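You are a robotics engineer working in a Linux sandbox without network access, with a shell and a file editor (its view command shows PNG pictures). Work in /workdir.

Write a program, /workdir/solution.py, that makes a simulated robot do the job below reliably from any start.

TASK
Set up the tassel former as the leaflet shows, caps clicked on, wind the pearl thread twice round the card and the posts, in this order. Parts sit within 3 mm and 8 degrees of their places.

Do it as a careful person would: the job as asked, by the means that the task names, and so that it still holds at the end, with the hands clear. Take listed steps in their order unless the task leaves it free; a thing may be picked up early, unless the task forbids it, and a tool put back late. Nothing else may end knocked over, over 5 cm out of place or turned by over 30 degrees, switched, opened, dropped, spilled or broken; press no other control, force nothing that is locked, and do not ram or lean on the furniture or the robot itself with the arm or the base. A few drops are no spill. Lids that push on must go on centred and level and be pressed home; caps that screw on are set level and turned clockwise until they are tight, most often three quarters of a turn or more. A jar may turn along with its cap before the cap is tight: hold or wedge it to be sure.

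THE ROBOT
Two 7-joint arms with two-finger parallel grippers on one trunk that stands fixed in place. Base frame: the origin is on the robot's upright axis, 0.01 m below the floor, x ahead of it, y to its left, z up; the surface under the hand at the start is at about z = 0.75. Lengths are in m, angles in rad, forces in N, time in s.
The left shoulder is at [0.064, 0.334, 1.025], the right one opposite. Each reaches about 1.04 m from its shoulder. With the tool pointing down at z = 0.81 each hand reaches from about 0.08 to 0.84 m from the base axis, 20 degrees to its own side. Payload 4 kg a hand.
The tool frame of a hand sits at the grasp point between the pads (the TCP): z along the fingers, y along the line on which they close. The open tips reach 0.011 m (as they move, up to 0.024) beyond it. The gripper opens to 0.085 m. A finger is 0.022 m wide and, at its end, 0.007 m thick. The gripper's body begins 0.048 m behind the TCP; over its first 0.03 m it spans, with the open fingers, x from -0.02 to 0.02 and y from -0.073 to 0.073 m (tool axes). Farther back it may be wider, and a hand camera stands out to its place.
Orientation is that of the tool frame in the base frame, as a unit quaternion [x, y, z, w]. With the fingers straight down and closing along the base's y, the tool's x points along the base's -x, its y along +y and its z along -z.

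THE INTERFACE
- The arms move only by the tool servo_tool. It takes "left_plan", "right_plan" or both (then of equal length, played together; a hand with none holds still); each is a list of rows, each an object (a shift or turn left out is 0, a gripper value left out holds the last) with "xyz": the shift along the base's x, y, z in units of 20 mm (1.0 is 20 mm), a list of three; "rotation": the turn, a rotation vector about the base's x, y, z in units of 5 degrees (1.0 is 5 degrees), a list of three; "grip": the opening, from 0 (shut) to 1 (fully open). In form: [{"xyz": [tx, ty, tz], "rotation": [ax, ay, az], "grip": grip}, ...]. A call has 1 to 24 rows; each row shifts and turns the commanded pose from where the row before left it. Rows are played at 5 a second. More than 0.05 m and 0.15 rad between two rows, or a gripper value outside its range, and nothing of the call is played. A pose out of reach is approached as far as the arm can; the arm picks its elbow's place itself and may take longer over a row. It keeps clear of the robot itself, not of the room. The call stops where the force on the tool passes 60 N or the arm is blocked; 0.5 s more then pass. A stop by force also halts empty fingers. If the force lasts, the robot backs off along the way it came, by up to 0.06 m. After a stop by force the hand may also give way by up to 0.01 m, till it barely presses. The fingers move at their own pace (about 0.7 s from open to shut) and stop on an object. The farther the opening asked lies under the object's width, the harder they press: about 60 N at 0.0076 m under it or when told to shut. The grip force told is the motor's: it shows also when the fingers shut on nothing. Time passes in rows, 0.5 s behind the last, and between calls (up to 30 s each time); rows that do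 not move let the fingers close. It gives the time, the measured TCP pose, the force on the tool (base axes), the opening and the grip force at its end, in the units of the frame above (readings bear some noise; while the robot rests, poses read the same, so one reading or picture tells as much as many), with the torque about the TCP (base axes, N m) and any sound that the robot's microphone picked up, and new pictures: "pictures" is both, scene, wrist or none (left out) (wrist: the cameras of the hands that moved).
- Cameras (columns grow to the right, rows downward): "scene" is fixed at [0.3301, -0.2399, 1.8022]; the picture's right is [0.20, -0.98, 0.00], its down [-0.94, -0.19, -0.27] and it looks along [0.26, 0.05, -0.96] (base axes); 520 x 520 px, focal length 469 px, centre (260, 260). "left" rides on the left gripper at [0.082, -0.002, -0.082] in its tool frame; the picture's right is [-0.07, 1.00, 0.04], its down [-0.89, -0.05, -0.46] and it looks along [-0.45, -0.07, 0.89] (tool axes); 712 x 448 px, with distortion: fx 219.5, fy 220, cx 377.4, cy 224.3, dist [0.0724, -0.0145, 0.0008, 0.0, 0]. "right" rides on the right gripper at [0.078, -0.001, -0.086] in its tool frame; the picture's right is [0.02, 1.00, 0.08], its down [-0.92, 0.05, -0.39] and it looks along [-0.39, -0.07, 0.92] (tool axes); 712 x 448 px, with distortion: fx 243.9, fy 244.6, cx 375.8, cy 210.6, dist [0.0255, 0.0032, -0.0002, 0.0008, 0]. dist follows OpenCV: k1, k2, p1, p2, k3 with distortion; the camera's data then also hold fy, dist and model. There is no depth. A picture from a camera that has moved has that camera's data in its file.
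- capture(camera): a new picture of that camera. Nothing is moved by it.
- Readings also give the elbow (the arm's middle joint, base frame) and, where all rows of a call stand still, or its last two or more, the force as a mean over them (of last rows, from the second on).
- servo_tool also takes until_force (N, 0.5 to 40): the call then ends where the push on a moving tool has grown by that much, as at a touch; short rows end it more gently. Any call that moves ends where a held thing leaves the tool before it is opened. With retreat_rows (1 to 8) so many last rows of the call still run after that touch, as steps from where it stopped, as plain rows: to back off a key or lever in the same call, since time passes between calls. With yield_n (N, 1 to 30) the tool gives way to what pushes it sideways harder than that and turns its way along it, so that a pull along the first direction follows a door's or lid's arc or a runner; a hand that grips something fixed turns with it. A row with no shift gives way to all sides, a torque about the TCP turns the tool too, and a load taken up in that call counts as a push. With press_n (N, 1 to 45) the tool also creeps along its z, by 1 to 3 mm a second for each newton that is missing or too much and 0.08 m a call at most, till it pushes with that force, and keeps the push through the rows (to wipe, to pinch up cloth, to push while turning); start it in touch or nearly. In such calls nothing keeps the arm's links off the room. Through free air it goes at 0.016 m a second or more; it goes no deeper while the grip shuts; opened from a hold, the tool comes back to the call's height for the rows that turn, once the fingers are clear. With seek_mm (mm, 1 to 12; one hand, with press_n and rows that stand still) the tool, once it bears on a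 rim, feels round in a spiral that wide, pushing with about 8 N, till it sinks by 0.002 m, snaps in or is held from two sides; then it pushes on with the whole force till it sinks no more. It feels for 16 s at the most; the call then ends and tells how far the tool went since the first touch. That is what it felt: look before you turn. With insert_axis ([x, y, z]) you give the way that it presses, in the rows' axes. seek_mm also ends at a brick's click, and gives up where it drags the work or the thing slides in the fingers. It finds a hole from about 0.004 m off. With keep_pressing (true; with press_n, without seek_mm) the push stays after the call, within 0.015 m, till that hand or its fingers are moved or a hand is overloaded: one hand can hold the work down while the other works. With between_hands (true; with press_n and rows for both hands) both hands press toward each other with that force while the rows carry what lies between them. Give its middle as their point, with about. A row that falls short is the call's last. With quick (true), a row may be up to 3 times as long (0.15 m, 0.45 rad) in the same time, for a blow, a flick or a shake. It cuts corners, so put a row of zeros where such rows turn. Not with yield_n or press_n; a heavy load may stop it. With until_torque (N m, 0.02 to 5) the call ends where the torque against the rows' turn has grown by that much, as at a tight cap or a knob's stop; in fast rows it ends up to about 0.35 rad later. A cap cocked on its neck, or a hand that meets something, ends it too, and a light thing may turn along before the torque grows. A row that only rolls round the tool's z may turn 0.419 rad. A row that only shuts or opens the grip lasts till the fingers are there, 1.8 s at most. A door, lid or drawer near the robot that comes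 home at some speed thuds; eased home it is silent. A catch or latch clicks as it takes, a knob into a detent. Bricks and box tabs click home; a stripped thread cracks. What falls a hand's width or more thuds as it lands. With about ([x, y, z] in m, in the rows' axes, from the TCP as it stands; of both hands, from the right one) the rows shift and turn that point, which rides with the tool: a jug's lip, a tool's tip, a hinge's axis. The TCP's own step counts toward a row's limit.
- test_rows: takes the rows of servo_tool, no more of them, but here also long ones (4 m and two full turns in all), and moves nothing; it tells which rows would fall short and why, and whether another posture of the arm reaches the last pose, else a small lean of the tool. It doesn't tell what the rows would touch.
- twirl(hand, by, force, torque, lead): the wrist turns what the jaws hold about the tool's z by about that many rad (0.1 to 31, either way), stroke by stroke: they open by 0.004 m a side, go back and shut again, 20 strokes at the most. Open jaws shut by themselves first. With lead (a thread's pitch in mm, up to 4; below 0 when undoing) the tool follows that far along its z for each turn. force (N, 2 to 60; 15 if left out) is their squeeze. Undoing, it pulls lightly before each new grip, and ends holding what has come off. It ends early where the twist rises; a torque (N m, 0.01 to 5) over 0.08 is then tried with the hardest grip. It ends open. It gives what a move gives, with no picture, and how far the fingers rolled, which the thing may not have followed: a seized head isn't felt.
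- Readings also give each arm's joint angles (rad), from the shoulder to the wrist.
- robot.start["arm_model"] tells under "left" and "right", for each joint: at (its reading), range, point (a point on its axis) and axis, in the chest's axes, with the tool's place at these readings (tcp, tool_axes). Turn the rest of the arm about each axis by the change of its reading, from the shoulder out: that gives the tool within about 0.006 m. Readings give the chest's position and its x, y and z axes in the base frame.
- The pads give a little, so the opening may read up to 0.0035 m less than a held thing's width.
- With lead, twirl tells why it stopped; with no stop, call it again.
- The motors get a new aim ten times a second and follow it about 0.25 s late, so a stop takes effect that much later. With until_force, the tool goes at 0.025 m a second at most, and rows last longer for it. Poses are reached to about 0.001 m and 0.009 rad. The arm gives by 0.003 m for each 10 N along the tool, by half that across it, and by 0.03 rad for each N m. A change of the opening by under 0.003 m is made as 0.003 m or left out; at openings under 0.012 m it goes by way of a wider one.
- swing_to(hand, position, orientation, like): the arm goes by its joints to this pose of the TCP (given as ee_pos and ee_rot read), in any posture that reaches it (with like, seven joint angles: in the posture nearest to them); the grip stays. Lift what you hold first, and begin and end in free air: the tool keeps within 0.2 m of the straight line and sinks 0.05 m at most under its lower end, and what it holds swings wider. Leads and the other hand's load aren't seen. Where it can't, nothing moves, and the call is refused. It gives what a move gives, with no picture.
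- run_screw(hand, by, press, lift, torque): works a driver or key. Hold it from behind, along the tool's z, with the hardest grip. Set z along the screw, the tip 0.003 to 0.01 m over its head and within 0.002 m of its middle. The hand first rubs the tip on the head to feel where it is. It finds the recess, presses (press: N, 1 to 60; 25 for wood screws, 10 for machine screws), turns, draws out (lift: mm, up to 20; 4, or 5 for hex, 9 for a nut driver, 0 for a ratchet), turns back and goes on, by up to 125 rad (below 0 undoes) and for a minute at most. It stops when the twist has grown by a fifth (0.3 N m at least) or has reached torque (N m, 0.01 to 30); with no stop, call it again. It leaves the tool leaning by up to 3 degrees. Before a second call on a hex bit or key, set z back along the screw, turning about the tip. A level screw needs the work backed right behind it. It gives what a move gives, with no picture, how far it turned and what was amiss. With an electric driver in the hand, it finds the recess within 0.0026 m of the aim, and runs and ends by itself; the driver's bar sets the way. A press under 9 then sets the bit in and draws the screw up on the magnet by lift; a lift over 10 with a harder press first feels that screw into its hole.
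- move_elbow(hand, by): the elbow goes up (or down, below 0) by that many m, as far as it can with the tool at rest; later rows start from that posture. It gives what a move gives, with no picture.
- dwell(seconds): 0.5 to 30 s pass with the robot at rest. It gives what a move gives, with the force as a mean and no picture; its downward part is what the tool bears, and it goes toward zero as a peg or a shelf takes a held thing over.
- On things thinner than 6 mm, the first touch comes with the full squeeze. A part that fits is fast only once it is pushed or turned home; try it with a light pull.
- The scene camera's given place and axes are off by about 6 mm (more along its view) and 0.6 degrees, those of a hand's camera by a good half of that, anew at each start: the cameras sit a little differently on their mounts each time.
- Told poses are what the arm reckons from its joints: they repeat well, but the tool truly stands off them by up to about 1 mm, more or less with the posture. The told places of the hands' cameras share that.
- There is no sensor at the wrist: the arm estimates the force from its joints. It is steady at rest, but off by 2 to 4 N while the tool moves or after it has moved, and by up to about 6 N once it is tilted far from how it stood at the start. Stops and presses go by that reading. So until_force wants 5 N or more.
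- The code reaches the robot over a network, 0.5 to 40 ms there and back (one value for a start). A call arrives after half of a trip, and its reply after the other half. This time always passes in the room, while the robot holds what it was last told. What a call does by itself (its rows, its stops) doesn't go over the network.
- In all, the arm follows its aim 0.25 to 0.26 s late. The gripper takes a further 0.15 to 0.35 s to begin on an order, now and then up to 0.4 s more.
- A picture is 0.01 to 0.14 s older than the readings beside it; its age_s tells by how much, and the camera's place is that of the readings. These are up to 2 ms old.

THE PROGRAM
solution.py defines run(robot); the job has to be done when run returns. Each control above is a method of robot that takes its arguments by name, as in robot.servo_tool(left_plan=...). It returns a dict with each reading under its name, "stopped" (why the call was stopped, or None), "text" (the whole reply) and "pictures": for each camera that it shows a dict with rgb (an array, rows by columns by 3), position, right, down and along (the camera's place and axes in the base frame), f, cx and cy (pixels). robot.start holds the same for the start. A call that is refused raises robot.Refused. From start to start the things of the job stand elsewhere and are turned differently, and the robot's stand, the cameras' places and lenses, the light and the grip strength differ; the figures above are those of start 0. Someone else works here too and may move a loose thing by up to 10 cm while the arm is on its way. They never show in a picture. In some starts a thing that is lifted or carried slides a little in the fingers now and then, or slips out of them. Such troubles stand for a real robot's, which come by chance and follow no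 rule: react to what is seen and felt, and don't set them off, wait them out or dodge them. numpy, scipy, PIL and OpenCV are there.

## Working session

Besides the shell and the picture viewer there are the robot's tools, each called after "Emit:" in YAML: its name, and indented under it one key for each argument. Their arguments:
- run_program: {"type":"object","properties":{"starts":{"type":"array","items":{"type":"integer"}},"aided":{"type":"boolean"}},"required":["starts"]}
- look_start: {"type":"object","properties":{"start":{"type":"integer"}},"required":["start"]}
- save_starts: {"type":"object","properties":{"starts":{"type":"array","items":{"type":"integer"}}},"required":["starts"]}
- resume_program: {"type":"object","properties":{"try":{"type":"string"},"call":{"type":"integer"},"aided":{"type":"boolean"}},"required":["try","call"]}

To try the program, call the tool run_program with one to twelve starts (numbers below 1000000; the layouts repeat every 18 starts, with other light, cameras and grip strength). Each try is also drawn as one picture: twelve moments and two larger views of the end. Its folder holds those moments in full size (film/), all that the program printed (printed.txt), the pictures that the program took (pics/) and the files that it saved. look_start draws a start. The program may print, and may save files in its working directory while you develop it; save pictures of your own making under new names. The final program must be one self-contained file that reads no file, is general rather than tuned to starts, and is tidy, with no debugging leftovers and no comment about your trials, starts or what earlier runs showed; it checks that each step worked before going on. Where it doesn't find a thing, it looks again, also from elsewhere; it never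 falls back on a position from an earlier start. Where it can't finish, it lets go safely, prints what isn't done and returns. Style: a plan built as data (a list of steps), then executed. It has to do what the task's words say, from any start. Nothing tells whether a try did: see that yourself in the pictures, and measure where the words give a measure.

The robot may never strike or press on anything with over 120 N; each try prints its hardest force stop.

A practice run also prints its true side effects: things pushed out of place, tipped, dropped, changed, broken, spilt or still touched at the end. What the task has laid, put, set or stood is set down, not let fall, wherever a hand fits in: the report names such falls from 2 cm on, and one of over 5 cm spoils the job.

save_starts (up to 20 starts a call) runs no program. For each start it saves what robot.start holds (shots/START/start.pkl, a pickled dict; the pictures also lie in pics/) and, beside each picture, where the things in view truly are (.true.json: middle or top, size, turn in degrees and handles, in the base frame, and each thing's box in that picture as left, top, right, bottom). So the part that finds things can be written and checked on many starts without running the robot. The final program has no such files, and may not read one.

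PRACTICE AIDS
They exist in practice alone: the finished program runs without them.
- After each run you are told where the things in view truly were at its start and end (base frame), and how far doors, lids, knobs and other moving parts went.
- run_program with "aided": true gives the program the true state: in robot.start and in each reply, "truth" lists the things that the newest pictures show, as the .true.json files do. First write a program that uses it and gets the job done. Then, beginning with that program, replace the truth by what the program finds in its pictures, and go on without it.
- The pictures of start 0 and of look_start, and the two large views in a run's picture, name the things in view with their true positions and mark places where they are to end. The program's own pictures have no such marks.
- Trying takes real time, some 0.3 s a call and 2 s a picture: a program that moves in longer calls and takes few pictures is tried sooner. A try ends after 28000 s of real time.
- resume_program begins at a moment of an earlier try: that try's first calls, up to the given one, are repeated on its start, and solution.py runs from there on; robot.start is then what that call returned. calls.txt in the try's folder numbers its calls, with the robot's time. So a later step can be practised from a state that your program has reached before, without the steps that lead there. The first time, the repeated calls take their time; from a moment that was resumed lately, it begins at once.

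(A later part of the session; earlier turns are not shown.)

Emit:
run_program:
  starts: [33,35,36,54,23,41,25,43,27,32]
  aided: true

```text
start 33: the program ran to its end; ended at 624 s after 263 calls; force stops 0; side effects: none; picture: runs/014_start33/film.png
truly, at the start (base frame, m): grooved post middle [0.707, -0.294, 0.797], turned 85.0 degrees; post collar middle [0.567, -0.184, 0.746], turned -21.0 degrees; grooved post middle [0.726, -0.365, 0.797], turned 83.0 degrees; post collar middle [0.596, -0.051, 0.746], turned 117.0 degrees; laminate former card middle [0.661, -0.328, 0.778], turned -97.0 degrees; red post cap middle [0.53, -0.336, 0.74], turned -169.0 degrees; red post cap middle [0.531, -0.266, 0.74], turned -168.0 degrees; pearl thread middle [0.78, 0.222, 0.736]; card top [0.701, -0.159, 0.814], turned 69.0 degrees; maroon winding board middle [0.682, -0.171, 0.744], turned -97.0 degrees; pink kurti middle [0.64, -0.703, 0.763], its own corners (two of the hem, then the upper outer ends) [[0.645, -0.624, 0.733], [0.645, -0.697, 0.733], [0.537, -0.741, 0.732], [0.723, -0.657, 0.732]], the middle of its top edge [0.608, -0.784, 0.736], 20% lying open; winding stand middle [0.691, -0.185, 0.758], turned -111.0 degrees
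truly, at the end (base frame, m): grooved post middle [0.681, -0.21, 0.813], turned 69.0 degrees; post collar middle [0.701, -0.159, 0.78], turned -111.0 degrees; grooved post middle [0.701, -0.159, 0.812], turned 69.0 degrees; post collar middle [0.681, -0.211, 0.78], turned 69.0 degrees; laminate former card middle [0.691, -0.185, 0.823], turned -113.0 degrees; red post cap middle [0.701, -0.16, 0.87], turned -87.0 degrees; red post cap middle [0.679, -0.21, 0.87], turned -108.0 degrees; pearl thread middle [0.724, -0.069, 0.766]; card top [0.701, -0.159, 0.814], turned 69.0 degrees; teal end bead middle [0.606, -0.248, 0.748], turned -52.0 degrees; pink kurti middle [0.64, -0.703, 0.763], its own corners (two of the hem, then the upper outer ends) [[0.645, -0.624, 0.733], [0.645, -0.697, 0.733], [0.537, -0.741, 0.732], [0.723, -0.657, 0.732]], the middle of its top edge [0.608, -0.784, 0.736], 20% lying open; winding stand middle [0.691, -0.185, 0.758], turned -111.0 degrees; maroon winding board middle [0.682, -0.171, 0.744], turned -97.0 degrees
The former is set up and the thread is wound twice round it.

start 35: the program ran to its end; ended at 753 s after 317 calls; force stops 0; side effects: none; picture: runs/014_start35/film.png
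truly, at the start (base frame, m): grooved post middle [0.773, -0.236, 0.801], turned 112.0 degrees; post collar middle [0.521, -0.017, 0.741], turned 61.0 degrees; grooved post middle [0.761, -0.316, 0.801], turned 96.0 degrees; post collar middle [0.539, -0.325, 0.741], turned -34.0 degrees; laminate former card middle [0.69, -0.294, 0.782], turned -84.0 degrees; red post cap middle [0.684, -0.417, 0.744], turned -123.0 degrees; red post cap middle [0.764, -0.382, 0.744], turned 176.0 degrees; pearl thread middle [0.777, 0.331, 0.739]; card top [0.661, -0.122, 0.817], turned 110.0 degrees; winding stand middle [0.67, -0.148, 0.761], turned -70.0 degrees; maroon winding board middle [0.677, -0.139, 0.748], turned -84.0 degrees; pink kurti middle [0.715, -0.659, 0.767], its own corners (two of the hem, then the upper outer ends) [[0.706, -0.58, 0.737], [0.718, -0.652, 0.737], [0.62, -0.713, 0.737], [0.789, -0.6, 0.737]], the middle of its top edge [0.697, -0.744, 0.74], 20% lying open; brass bush middle [0.774, 0.094, 1.393], turned -87.0 degrees; brass bush middle [0.777, 0.039, 1.393], turned -87.0 degrees; black spacer middle [0.771, 0.154, 1.398], turned -87.0 degrees; brass bush middle [0.78, -0.016, 1.393], turned -87.0 degrees
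truly, at the end (base frame, m): grooved post middle [0.661, -0.122, 0.815], turned 110.0 degrees; post collar middle [0.679, -0.173, 0.784], turned 110.0 degrees; grooved post middle [0.68, -0.173, 0.816], turned 110.0 degrees; post collar middle [0.661, -0.122, 0.784], turned -70.0 degrees; laminate former card middle [0.67, -0.147, 0.826], turned -69.0 degrees; red post cap middle [0.68, -0.172, 0.872], turned -108.0 degrees; red post cap middle [0.661, -0.122, 0.872], turned -91.0 degrees; pearl thread middle [0.731, -0.018, 0.768]; card top [0.661, -0.122, 0.817], turned 110.0 degrees; teal end bead middle [0.672, -0.234, 0.752], turned 132.0 degrees; pink kurti middle [0.715, -0.659, 0.767], its own corners (two of the hem, then the upper outer ends) [[0.706, -0.58, 0.737], [0.718, -0.652, 0.737], [0.62, -0.713, 0.737], [0.789, -0.6, 0.737]], the middle of its top edge [0.697, -0.744, 0.74], 20% lying open; winding stand middle [0.67, -0.148, 0.761], turned -70.0 degrees
cap clicked on the right post: the fingers did not get the cap properly
The former is set up and the thread is wound twice round it.

start 36: the program ran to its end; ended at 1036 s after 348 calls; force stops 0; side effects: none; picture: runs/014_start36/film.png
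truly, at the start (base frame, m): grooved post middle [0.647, -0.35, 0.815], turned 81.0 degrees; post collar middle [0.522, -0.25, 0.764], turned 148.0 degrees; grooved post middle [0.676, -0.425, 0.815], turned 94.0 degrees; post collar middle [0.496, -0.068, 0.764], turned -169.0 degrees; laminate former card middle [0.606, -0.401, 0.796], turned -86.0 degrees; red post cap middle [0.508, -0.388, 0.767], turned 145.0 degrees; red post cap middle [0.648, -0.517, 0.758], turned 19.0 degrees; pearl thread middle [0.758, 0.2, 0.753]; card top [0.619, -0.221, 0.831], turned 92.0 degrees; pink kurti middle [0.605, -0.777, 0.781], its own corners (two of the hem, then the upper outer ends) [[0.605, -0.697, 0.751], [0.609, -0.77, 0.751], [0.504, -0.82, 0.751], [0.685, -0.726, 0.751]], the middle of its top edge [0.578, -0.859, 0.755], 20% lying open
truly, at the end (base frame, m): grooved post middle [0.621, -0.276, 0.83], turned 92.0 degrees; post collar middle [0.522, -0.25, 0.764], turned 148.0 degrees; grooved post middle [0.619, -0.222, 0.83], turned 92.0 degrees; post collar middle [0.496, -0.068, 0.764], turned -169.0 degrees; laminate former card middle [0.606, -0.401, 0.796], turned -86.0 degrees; red post cap middle [0.508, -0.388, 0.767], turned 145.0 degrees; red post cap middle [0.648, -0.517, 0.758], turned 19.0 degrees; pearl thread middle [0.758, 0.2, 0.753]; card top [0.619, -0.221, 0.831], turned 92.0 degrees; winding stand middle [0.62, -0.249, 0.776], turned -88.0 degrees; maroon winding board middle [0.598, -0.245, 0.763], turned -86.0 degrees; teal end bead middle [0.759, 0.327, 0.759], turned 110.0 degrees; pink kurti middle [0.605, -0.777, 0.781], its own corners (two of the hem, then the upper outer ends) [[0.605, -0.697, 0.751], [0.609, -0.77,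 0.751], [0.504, -0.82, 0.751], [0.685, -0.726, 0.751]], the middle of its top edge [0.578, -0.859, 0.755], 20% lying open; former leaflet middle [0.853, -0.283, 0.882], turned -93.0 degrees
collar on the right post: the collar is not where it was
collar on the right post: the collar is not where it was
collar on the right post: no loose collar is to be seen
collar on the right post: no loose collar is to be seen
collar on the right post: the collar is not where it was
collar on the right post: the collar is not where it was
Not done: collar on the right post; collar on the left post; card in the grooves; cap clicked on the right post; cap clicked on the left post; thread wound twice round

start 54: the program ran to its end; ended at 790 s after 321 calls; force stops 0; side effects: none; picture: runs/014_start54/film.png
truly, at the start (base frame, m): grooved post middle [0.647, -0.351, 0.815], turned 81.0 degrees; post collar middle [0.522, -0.25, 0.764], turned 148.0 degrees; grooved post middle [0.676, -0.426, 0.815], turned 94.0 degrees; post collar middle [0.496, -0.068, 0.764], turned -169.0 degrees; laminate former card middle [0.606, -0.401, 0.796], turned -86.0 degrees; red post cap middle [0.508, -0.389, 0.767], turned 145.0 degrees; red post cap middle [0.648, -0.517, 0.758], turned 19.0 degrees; pearl thread middle [0.758, 0.2, 0.753]; card top [0.619, -0.222, 0.831], turned 92.0 degrees; pink kurti middle [0.605, -0.777, 0.781], its own corners (two of the hem, then the upper outer ends) [[0.605, -0.698, 0.751], [0.609, -0.77, 0.751], [0.504, -0.821, 0.751], [0.685, -0.727, 0.751]], the middle of its top edge [0.577, -0.86, 0.755], 20% lying open; winding stand middle [0.62, -0.249, 0.776], turned -88.0 degrees; maroon winding board middle [0.598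, -0.245, 0.763], turned -86.0 degrees
truly, at the end (base frame, m): grooved post middle [0.621, -0.276, 0.83], turned 92.0 degrees; post collar middle [0.621, -0.277, 0.798], turned 92.0 degrees; grooved post middle [0.619, -0.222, 0.83], turned 92.0 degrees; post collar middle [0.62, -0.222, 0.798], turned -88.0 degrees; laminate former card middle [0.62, -0.249, 0.84], turned -88.0 degrees; red post cap middle [0.621, -0.276, 0.887], turned 148.0 degrees; red post cap middle [0.619, -0.223, 0.887], turned 53.0 degrees; pearl thread middle [0.674, -0.125, 0.782]; card top [0.619, -0.222, 0.831], turned 92.0 degrees; teal end bead middle [0.601, -0.336, 0.766], turned 16.0 degrees; winding stand middle [0.62, -0.249, 0.776], turned -88.0 degrees; maroon winding board middle [0.598, -0.245, 0.763], turned -86.0 degrees; pink kurti middle [0.605, -0.777, 0.781], its own corners (two of the hem, then the upper outer ends) [[0.605, -0.698, 0.751], [0.609, -0.77, 0.751], [0.504, -0.821, 0.751], [0.685, -0.727, 0.751]], the middle of its top edge [0.577, -0.86, 0.755], 20% lying open; former leaflet middle [0.853, -0.283, 0.882], turned -93.0 degrees
collar on the left post: the collar is no longer under the hand
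The former is set up and the thread is wound twice round it.

start 23: the program ran to its end; ended at 746 s after 315 calls; force stops 0; side effects: none; picture: runs/014_start23/film.png
truly, at the start (base frame, m): grooved post middle [0.721, -0.301, 0.814], turned 102.0 degrees; post collar middle [0.572, 0.047, 0.759], turned 112.0 degrees; grooved post middle [0.685, -0.402, 0.814], turned 84.0 degrees; post collar middle [0.586, -0.015, 0.761], turned -67.0 degrees; laminate former card middle [0.643, -0.354, 0.794], turned -97.0 degrees; red post cap middle [0.528, -0.463, 0.754], turned 84.0 degrees; red post cap middle [0.546, -0.073, 0.754], turned 60.0 degrees; pearl thread middle [0.913, 0.178, 0.748]; card top [0.688, -0.172, 0.831], turned 73.0 degrees; winding stand middle [0.679, -0.2, 0.772], turned -107.0 degrees; maroon winding board middle [0.665, -0.191, 0.759], turned -97.0 degrees
truly, at the end (base frame, m): grooved post middle [0.671, -0.227, 0.83], turned 73.0 degrees; post collar middle [0.671, -0.228, 0.796], turned 73.0 degrees; grooved post middle [0.688, -0.172, 0.83], turned 73.0 degrees; post collar middle [0.688, -0.172, 0.796], turned -107.0 degrees; laminate former card middle [0.679, -0.2, 0.841], turned -107.0 degrees; red post cap middle [0.671, -0.227, 0.89], turned 141.0 degrees; red post cap middle [0.688, -0.173, 0.89], turned 126.0 degrees; pearl thread middle [0.755, -0.109, 0.782]; card top [0.688, -0.172, 0.831], turned 73.0 degrees; teal end bead middle [0.585, -0.259, 0.762], turned -72.0 degrees; pink kurti middle [0.622, -0.722, 0.777], its own corners (two of the hem, then the upper outer ends) [[0.627, -0.643, 0.746], [0.627, -0.716, 0.746], [0.519, -0.76, 0.746], [0.705, -0.677, 0.746]], the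 middle of its top edge [0.59, -0.803, 0.75], 20% lying open; winding stand middle [0.679, -0.2, 0.772], turned -107.0 degrees; maroon winding board middle [0.665, -0.19, 0.759], turned -97.0 degrees
collar on the right post: the collar slipped out of the fingers
The former is set up and the thread is wound twice round it.

start 41: the program ran to its end; ended at 887 s after 388 calls; force stops 0; side effects: none; picture: runs/014_start41/film.png
truly, at the start (base frame, m): grooved post middle [0.721, -0.301, 0.814], turned 102.0 degrees; post collar middle [0.572, 0.047, 0.759], turned 112.0 degrees; grooved post middle [0.685, -0.402, 0.814], turned 84.0 degrees; post collar middle [0.586, -0.015, 0.761], turned -67.0 degrees; laminate former card middle [0.642, -0.354, 0.794], turned -97.0 degrees; red post cap middle [0.528, -0.463, 0.754], turned 84.0 degrees; red post cap middle [0.546, -0.073, 0.754], turned 60.0 degrees; pearl thread middle [0.913, 0.178, 0.748]; card top [0.688, -0.172, 0.831], turned 73.0 degrees; winding stand middle [0.679, -0.2, 0.772], turned -107.0 degrees; maroon winding board middle [0.665, -0.191, 0.759], turned -97.0 degrees; pink kurti middle [0.622, -0.723, 0.777], its own corners (two of the hem, then the upper outer ends) [[0.627, -0.643, 0.746], [0.627, -0.716, 0.746], [0.519, -0.76, 0.746], [0.705, -0.677, 0.746]], the middle of its top edge [0.59, -0.803, 0.75], 20% lying open
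truly, at the end (base frame, m): grooved post middle [0.675, -0.229, 0.83], turned 72.0 degrees; post collar middle [0.693, -0.174, 0.796], turned 72.0 degrees; grooved post middle [0.693, -0.174, 0.83], turned 72.0 degrees; post collar middle [0.675, -0.229, 0.796], turned -108.0 degrees; laminate former card middle [0.683, -0.201, 0.841], turned -108.0 degrees; red post cap middle [0.693, -0.174, 0.891], turned -30.0 degrees; red post cap middle [0.674, -0.228, 0.89], turned -16.0 degrees; pearl thread middle [0.759, -0.112, 0.786]; card top [0.693, -0.174, 0.831], turned 72.0 degrees; teal end bead middle [0.588, -0.255, 0.762], turned -104.0 degrees; pink kurti middle [0.622, -0.723, 0.777], its own corners (two of the hem, then the upper outer ends) [[0.627, -0.643, 0.746], [0.627, -0.716, 0.746], [0.519, -0.76, 0.746], [0.705, -0.677, 0.746]], the middle of its top edge [0.59, -0.803, 0.75], 20% lying open; winding stand middle [0.684, -0.201, 0.772], turned -108.0 degrees; maroon winding board middle [0.669, -0.192, 0.759], turned -97.0 degrees
cap clicked on the right post: the cap slipped out of the fingers
thread wound twice round: the fingers cannot get at the bead
The former is set up and the thread is wound twice round it.

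start 25: the program ran to its end; ended at 661 s after 281 calls; force stops 0; side effects: none; picture: runs/014_start25/film.png
truly, at the start (base frame, m): grooved post middle [0.729, -0.201, 0.811], turned 89.0 degrees; post collar middle [0.571, -0.165, 0.761], turned -65.0 degrees; grooved post middle [0.735, -0.234, 0.811], turned 100.0 degrees; post collar middle [0.58, 0.187, 0.751], turned -98.0 degrees; laminate former card middle [0.661, -0.231, 0.792], turned -91.0 degrees; red post cap middle [0.728, -0.391, 0.754], turned -98.0 degrees; red post cap middle [0.643, -0.355, 0.754], turned -3.0 degrees; pearl thread middle [0.779, 0.29, 0.749]; card top [0.666, -0.064, 0.828], turned 95.0 degrees; teal end bead middle [0.601, 0.337, 0.755], turned 128.0 degrees; winding stand middle [0.669, -0.092, 0.772], turned -85.0 degrees; maroon winding board middle [0.666, -0.074, 0.759], turned -91.0 degrees; pink kurti middle [0.727, -0.63, 0.777], its own corners (two of the hem, then the upper outer ends) [[0.717, -0.552, 0.747], [0.73, -0.623, 0.747], [0.632, -0.686, 0.747], [0.8, -0.571, 0.747]], the middle of its top edge [0.71, -0.716, 0.751], 20% lying open
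truly, at the end (base frame, m): grooved post middle [0.667, -0.064, 0.826], turned 95.0 degrees; post collar middle [0.667, -0.064, 0.794], turned -85.0 degrees; grooved post middle [0.671, -0.119, 0.826], turned 95.0 degrees; post collar middle [0.671, -0.119, 0.794], turned -86.0 degrees; laminate former card middle [0.669, -0.091, 0.837], turned -85.0 degrees; red post cap middle [0.667, -0.064, 0.884], turned 0.0 degrees; red post cap middle [0.671, -0.118, 0.884], turned 62.0 degrees; pearl thread middle [0.738, 0.029, 0.781]; card top [0.667, -0.064, 0.828], turned 95.0 degrees; pink kurti middle [0.727, -0.63, 0.777], its own corners (two of the hem, then the upper outer ends) [[0.717, -0.552, 0.747], [0.73, -0.623, 0.747], [0.632, -0.686, 0.747], [0.8, -0.571, 0.747]], the middle of its top edge [0.71, -0.716, 0.751], 20% lying open; teal end bead middle [0.637, -0.18, 0.763], turned 10.0 degrees
The former is set up and the thread is wound twice round it.

start 43: the program ran to its end; ended at 709 s after 294 calls; force stops 0; side effects: none; picture: runs/014_start43/film.png
truly, at the start (base frame, m): grooved post middle [0.729, -0.201, 0.811], turned 89.0 degrees; post collar middle [0.571, -0.165, 0.761], turned -65.0 degrees; grooved post middle [0.735, -0.234, 0.811], turned 100.0 degrees; post collar middle [0.58, 0.187, 0.751], turned -98.0 degrees; laminate former card middle [0.661, -0.231, 0.792], turned -91.0 degrees; red post cap middle [0.728, -0.391, 0.754], turned -98.0 degrees; red post cap middle [0.643, -0.355, 0.754], turned -3.0 degrees; pearl thread middle [0.779, 0.29, 0.749]; card top [0.666, -0.064, 0.828], turned 95.0 degrees; winding stand middle [0.669, -0.092, 0.772], turned -85.0 degrees; maroon winding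 board middle [0.666, -0.074, 0.759], turned -91.0 degrees; teal end bead middle [0.601, 0.337, 0.755], turned 128.0 degrees
truly, at the end (base frame, m): grooved post middle [0.667, -0.064, 0.826], turned 95.0 degrees; post collar middle [0.667, -0.064, 0.794], turned -85.0 degrees; grooved post middle [0.672, -0.119, 0.826], turned 95.0 degrees; post collar middle [0.671, -0.119, 0.794], turned -86.0 degrees; laminate former card middle [0.669, -0.092, 0.837], turned -85.0 degrees; red post cap middle [0.672, -0.119, 0.884], turned -2.0 degrees; red post cap middle [0.667, -0.065, 0.884], turned 24.0 degrees; pearl thread middle [0.739, 0.029, 0.781]; card top [0.667, -0.064, 0.828], turned 95.0 degrees; pink kurti middle [0.727, -0.63, 0.777], its own corners (two of the hem, then the upper outer ends) [[0.717, -0.552, 0.747], [0.73, -0.623, 0.747], [0.632, -0.686, 0.747], [0.8, -0.571, 0.747]], the middle of its top edge [0.71, -0.716, 0.751], 20% lying open; teal end bead middle [0.637, -0.18, 0.763], turned -24.0 degrees
cap clicked on the right post: the cap is no longer under the hand
The former is set up and the thread is wound twice round it.

start 27: the program ran to its end; ended at 698 s after 294 calls; force stops 0; side effects: none; picture: runs/014_start27/film.png
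truly, at the start (base frame, m): grooved post middle [0.699, -0.367, 0.803], turned 92.0 degrees; post collar middle [0.573, 0.049, 0.74], turned 78.0 degrees; grooved post middle [0.701, -0.431, 0.803], turned 92.0 degrees; post collar middle [0.493, -0.194, 0.746], turned 8.0 degrees; laminate former card middle [0.628, -0.401, 0.783], turned -88.0 degrees; red post cap middle [0.561, -0.488, 0.743], turned 156.0 degrees; red post cap middle [0.498, -0.331, 0.743], turned -2.0 degrees; pearl thread middle [0.682, 0.109, 0.739]; card top [0.614, -0.216, 0.82], turned 102.0 degrees; teal end bead middle [0.533, 0.159, 0.742], turned 145.0 degrees
truly, at the end (base frame, m): grooved post middle [0.626, -0.273, 0.819], turned 102.0 degrees; post collar middle [0.626, -0.273, 0.785], turned 102.0 degrees; grooved post middle [0.614, -0.216, 0.819], turned 102.0 degrees; post collar middle [0.614, -0.216, 0.785], turned -78.0 degrees; laminate former card middle [0.62, -0.245, 0.83], turned -78.0 degrees; red post cap middle [0.561, -0.488, 0.743], turned 156.0 degrees; red post cap middle [0.498, -0.331, 0.743], turned -2.0 degrees; pearl thread middle [0.682, 0.109, 0.739]; card top [0.614, -0.216, 0.82], turned 102.0 degrees; teal end bead middle [0.533, 0.159, 0.742], turned 145.0 degrees; winding stand middle [0.62, -0.245, 0.762], turned -78.0 degrees; maroon winding board middle [0.627, -0.236, 0.748], turned -88.0 degrees; pink kurti middle [0.661, -0.769, 0.766], its own corners (two of the hem, then the upper outer ends) [[0.654, -0.69, 0.736], [0.664, -0.762, 0.735], [0.564, -0.821, 0.735], [0.736, -0.712, 0.735]], the middle of its top edge [0.64, -0.853, 0.739], 20% lying open
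card in the grooves: the fingers cannot get at the card
card in the grooves: the fingers cannot get at the card
card in the grooves: the fingers cannot get at the card
card in the grooves: the fingers cannot get at the card
card in the grooves: the fingers cannot get at the card
Not done: card in the grooves; cap clicked on the right post; cap clicked on the left post; thread wound twice round

start 32: the program ran to its end; ended at 911 s after 378 calls; force stops 0; side effects: none; picture: runs/014_start32/film.png
truly, at the start (base frame, m): grooved post middle [0.681, -0.345, 0.809], turned 92.0 degrees; post collar middle [0.565, -0.015, 0.758], turned -175.0 degrees; grooved post middle [0.694, -0.411, 0.809], turned 84.0 degrees; post collar middle [0.581, 0.073, 0.748], turned -63.0 degrees; laminate former card middle [0.629, -0.374, 0.79], turned -96.0 degrees; red post cap middle [0.531, -0.463, 0.751], turned 135.0 degrees; red post cap middle [0.508, -0.152, 0.751], turned 146.0 degrees; pearl thread middle [0.787, 0.215, 0.748]; card top [0.668, -0.176, 0.826], turned 90.0 degrees; teal end bead middle [0.635, 0.12, 0.751], turned -154.0 degrees; maroon winding board middle [0.649, -0.216, 0.756], turned -96.0 degrees; winding stand middle [0.668, -0.204, 0.769], turned -90.0 degrees; pink kurti middle [0.61, -0.748, 0.774], its own corners (two of the hem, then the upper outer ends) [[0.614, -0.669, 0.744], [0.614, -0.742, 0.744], [0.507, -0.786, 0.744], [0.692, -0.702, 0.744]], the middle of its top edge [0.578, -0.829, 0.747], 20% lying open
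truly, at the end (base frame, m): grooved post middle [0.669, -0.232, 0.824], turned 90.0 degrees; post collar middle [0.669, -0.232, 0.792], turned 89.0 degrees; grooved post middle [0.669, -0.176, 0.824], turned 90.0 degrees; post collar middle [0.669, -0.176, 0.792], turned -91.0 degrees; laminate former card middle [0.669, -0.204, 0.835], turned -89.0 degrees; red post cap middle [0.67, -0.231, 0.882], turned 143.0 degrees; red post cap middle [0.669, -0.177, 0.882], turned -83.0 degrees; pearl thread middle [0.74, -0.086, 0.776]; card top [0.669, -0.176, 0.826], turned 90.0 degrees; teal end bead middle [0.628, -0.288, 0.76], turned -124.0 degrees; pink kurti middle [0.61, -0.748, 0.774], its own corners (two of the hem, then the upper outer ends) [[0.614, -0.669, 0.744], [0.614, -0.742, 0.744], [0.507, -0.786, 0.744], [0.692, -0.702, 0.744]], the middle of its top edge [0.578, -0.829, 0.747], 20% lying open; maroon winding board middle [0.649, -0.216, 0.756], turned -96.0 degrees; winding stand middle [0.669, -0.204, 0.769], turned -90.0 degrees
collar on the left post: the collar is no longer under the hand
The former is set up and the thread is wound twice round it.
```

```bash
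cd /workdir/dev && grep -E "survey collar|stand <" ../runs/014_start36/log.txt | cut -c1-120; sed -n '/== collar on the right/,$p' ../runs/014_start36/log.txt | grep -v -E "register|SEATED" | head -8 | cut -c1-120; echo; sed -n '/== card/,$p' ../runs/014_start27/log.txt | grep -v register | head -13 | cut -c1-130; echo; sed -n '/== cap clicked on the right/,$p' ../runs/014_start41/log.txt | grep -v -E "watch|wind |held" | cut -c1-110 | head -50; grep -B4 "did not get" ../runs/014_start35/log.txt | cut -c1-120
```

```text
#22 stand <-0.9 -0.3 -0.6 y-0 t0/0> scale 0.93 [1.05 -0.73 -3.8]
#22 survey collar [0.33 0.22 0.15 0.28 0.18] None
#22 survey collar [0.33 0.22 0.15 0.28 0.18] None
#91 == collar on the right post
#107 hunt collar [0.28 0.24 0.28 0.26 0.24 0.24] None
#117 hunt collar [0.38 0.30 0.34 0.28 0.27 0.26] <-0.6 0.6 1.2 y-0 t1/0>
#125 inspect collar [0.24] <-0.6 -0.3 -0.1 y-0 t1/0>
#125  search [0.26 0.22 0.22 0.18 0.17] None
#125 !! collar on the right post: the collar is not where it was
#143 hunt collar [0.31 0.26 0.29 0.28 0.26 0.25] None
#158 hunt collar [0.31 0.27 0.24 0.27 0.26 0.25] None

#153 == card in the grooves
#160 inspect card [0.53] <0.3 -0.2 -0.4 y-0 t2/2>
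#160  search [0.53 0.22 -0.01 -0.02 -0.09] <0.6 -0.1 -0.6 y-0 t1/2>
#160  plan True right 0.94 [91.6 25.0 1.59] 25.4 16.0 0
#162  over <0.2 -0.1 -0.4 y0 t2/2> [0.14]
#164  gap 2.0 1.96 [-0.11 0.45 0.74]
#169 watch [-0.18 0.03 0.29] [2.3 50.2 -0.04] 0.88
#170  held [0.26 0.43 0.04] [-0.36 0.52 -0.14] <0.0 0.5 -0.7 y-0 t1/0> [0.10 0.42]
#173  lower [0 0] 6 left -0.18 entry 78.5 [0.40 -0.34] [0.10 0.40 5.3]
#185  SEATED card <0.1 -0.0 -1.7 y0 t1/0> [-0.22 -0.29 -1.28] [0.10]
#191 hunt card [0.14 -0.08 0.10 0.11 0.01 -0.00] None
#207 hunt card [0.25 0.18 0.08 0.12 0.04 0.03] None
#218 hunt card [0.55 0.27 0.25 0.27 0.21 0.16] <-14.4 372.6 -94.9 y-10 t91/0>

#179 == cap clicked on the right post
#188 inspect cap [0.93 0.88 0.77 0.82 0.79] <3.3 0.1 -2.5 y0 t4/0>
#188  plan True right 1.17 [29.1 15.0 0.00] 18.9 37.7 0
#190  over <3.1 0.6 -2.5 y0 t4/0> [0.91]
#192  gap 23.1 23.7 [0.42 -0.30 0.73]
#194 !! cap clicked on the right post: the cap slipped out of the fingers
#199  register <3.5 2.9 -1.1 y0 t0/0> [0.72 0.65]
#199  SEATED cap <-14.7 188.3 122.6 y-0 t0/90> [-2.3 -0.59 -0.48] [-0.36]
#206 inspect cap [0.82 0.85 0.76 0.70 0.68] <1.8 2.7 -1.8 y0 t6/0>
#206  plan True right 1.68 [144.7 15.0 2.8] 19.8 37.7 0
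#208  over <0.3 2.0 -1.8 y0 t6/0> [0.78]
#210  gap 23.7 23.7 [-0.33 -0.36 0.14]
#216  register <3.2 1.6 -1.2 y0 t0/0> [0.63 0.50]
#218  lower [0 0] 6 left 2.6 entry 8.9 [-0.11 -0.16] [-1.50 1.10 0.60]
#220  click None [1.00 1.30 -0.10] [-1.80 -1.10 3.4] stopped in row 12 (right hand): the force on the tool cha
#221  click None [-0.10 -0.10 0.00] [0.00 0.10 3.9] stopped in row 9 (right hand): the force on the tool chang
#230  register <2.8 2.9 -1.2 y0 t0/0> [0.72 0.66]
#230  SEATED cap <3.6 2.3 -0.6 y-0 t1/0> [0.72 0.43 1.53] [1.10]
#230  plan True right 0.78 [60.5 20.0 0.61] 20.0 37.7 0
#232  over <2.7 2.2 -0.6 y-0 t1/0> [0.67]
#234  gap 23.7 23.7 [0.14 0.17 0.03]
#239  register <2.2 2.0 -1.3 y0 t0/0> [0.58 0.48]
#241  lower [0 0] 6 left -0.21 entry 8.9 [-0.21 -0.11] [2.4 0.10 5.1]
#243    heard/stop snap stopped in row 12 (right hand): the force on the tool change
#243  click snap [0.00 0.20 -1.30] [0.60 -0.20 4.4] stopped in row 12 (right hand): the force on the tool chan
#252  register <3.0 2.8 -1.3 y0 t0/0> [0.73 0.64]
#252  SEATED cap <3.6 1.9 -0.6 y0 t0/0> [0.40 0.12 0.58] [1.09]
#252 == cap clicked on the left post
#259 hunt cap [1.00 0.87 0.93 0.95 0.88 0.87] <4.5 2.3 -2.3 y0 t96/90>
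#266 inspect cap [0.83 0.95 0.68 0.73 0.71] <3.2 1.4 -0.8 y-0 t80/90>
#266  plan False right 4.4 [48.9 35.0 0.00] -44.7 37.7 0
#268  over <2.7 0.3 -0.8 y-0 t80/90> [0.70]
#270  gap 23.1 23.7 [1.10 -2.3 0.95]
#289 inspect cap [0.86 0.91 0.75 0.82 0.76] <1.0 -0.3 -0.6 y0 t5/0>
#289  plan True right 0.97 [-1.92 10.0 -0.00] 14.8 37.7 0
#292  over <1.5 -0.1 -0.6 y0 t5/0> [0.84]
#294  gap 22.5 23.7 [0.22 -0.36 0.08]
#301  register <0.4 0.3 -1.4 y1 t0/0> [0.38 0.35]
#304  register <0.6 0.6 -1.5 y1 t0/0> [0.39 0.33]
#306  lower [0 0] 6 left 0.10 entry 8.9 [1.05 0.47] [-1.00 1.00 6.9]
#308  click None [5.0 -0.90 0.50] [-3.0 -0.60 6.4] stopped in row 13 (right hand): the force on the tool chang
#309  click None [1.60 0.00 0.10] [-2.7 0.70 6.8] stopped in row 9 (right hand): the force on the tool changed
#320  register <1.5 -0.7 -1.6 y0 t0/0> [0.65 0.56]
#320  SEATED cap <2.4 -0.2 -2.1 y-0 t0/0> [1.05 0.53 0.38] [1.09]
#320 == thread wound twice round
#326 inspect bead [1.12] <1.9 1.2 -0.4 y0 t91/0>
#326  plan False left 2.0 [26.8 20.0 0.00] 20.0 31.7 0
#328  over <1.4 0.8 -0.4 y0 t91/0> [0.92]
#330  gap 18.0 17.7 [-0.61 -0.06 0.04]
#343 inspect bead [1.14] <0.5 -0.4 -2.1 y0 t88/0>
#189 inspect cap [0.97 0.96 0.79 0.82 0.84] <0.6 0.3 -0.6 y-0 t2/0>
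#189  plan True right 1.25 [72.2 20.0 0.01] 18.0 36.2 0
#191  over <0.5 0.4 -0.6 y-0 t2/0> [0.72]
#193  gap 18.8 22.2 [0.40 -0.08 0.28]
#194 !! cap clicked on the right post: the fingers did not get the cap properly
```

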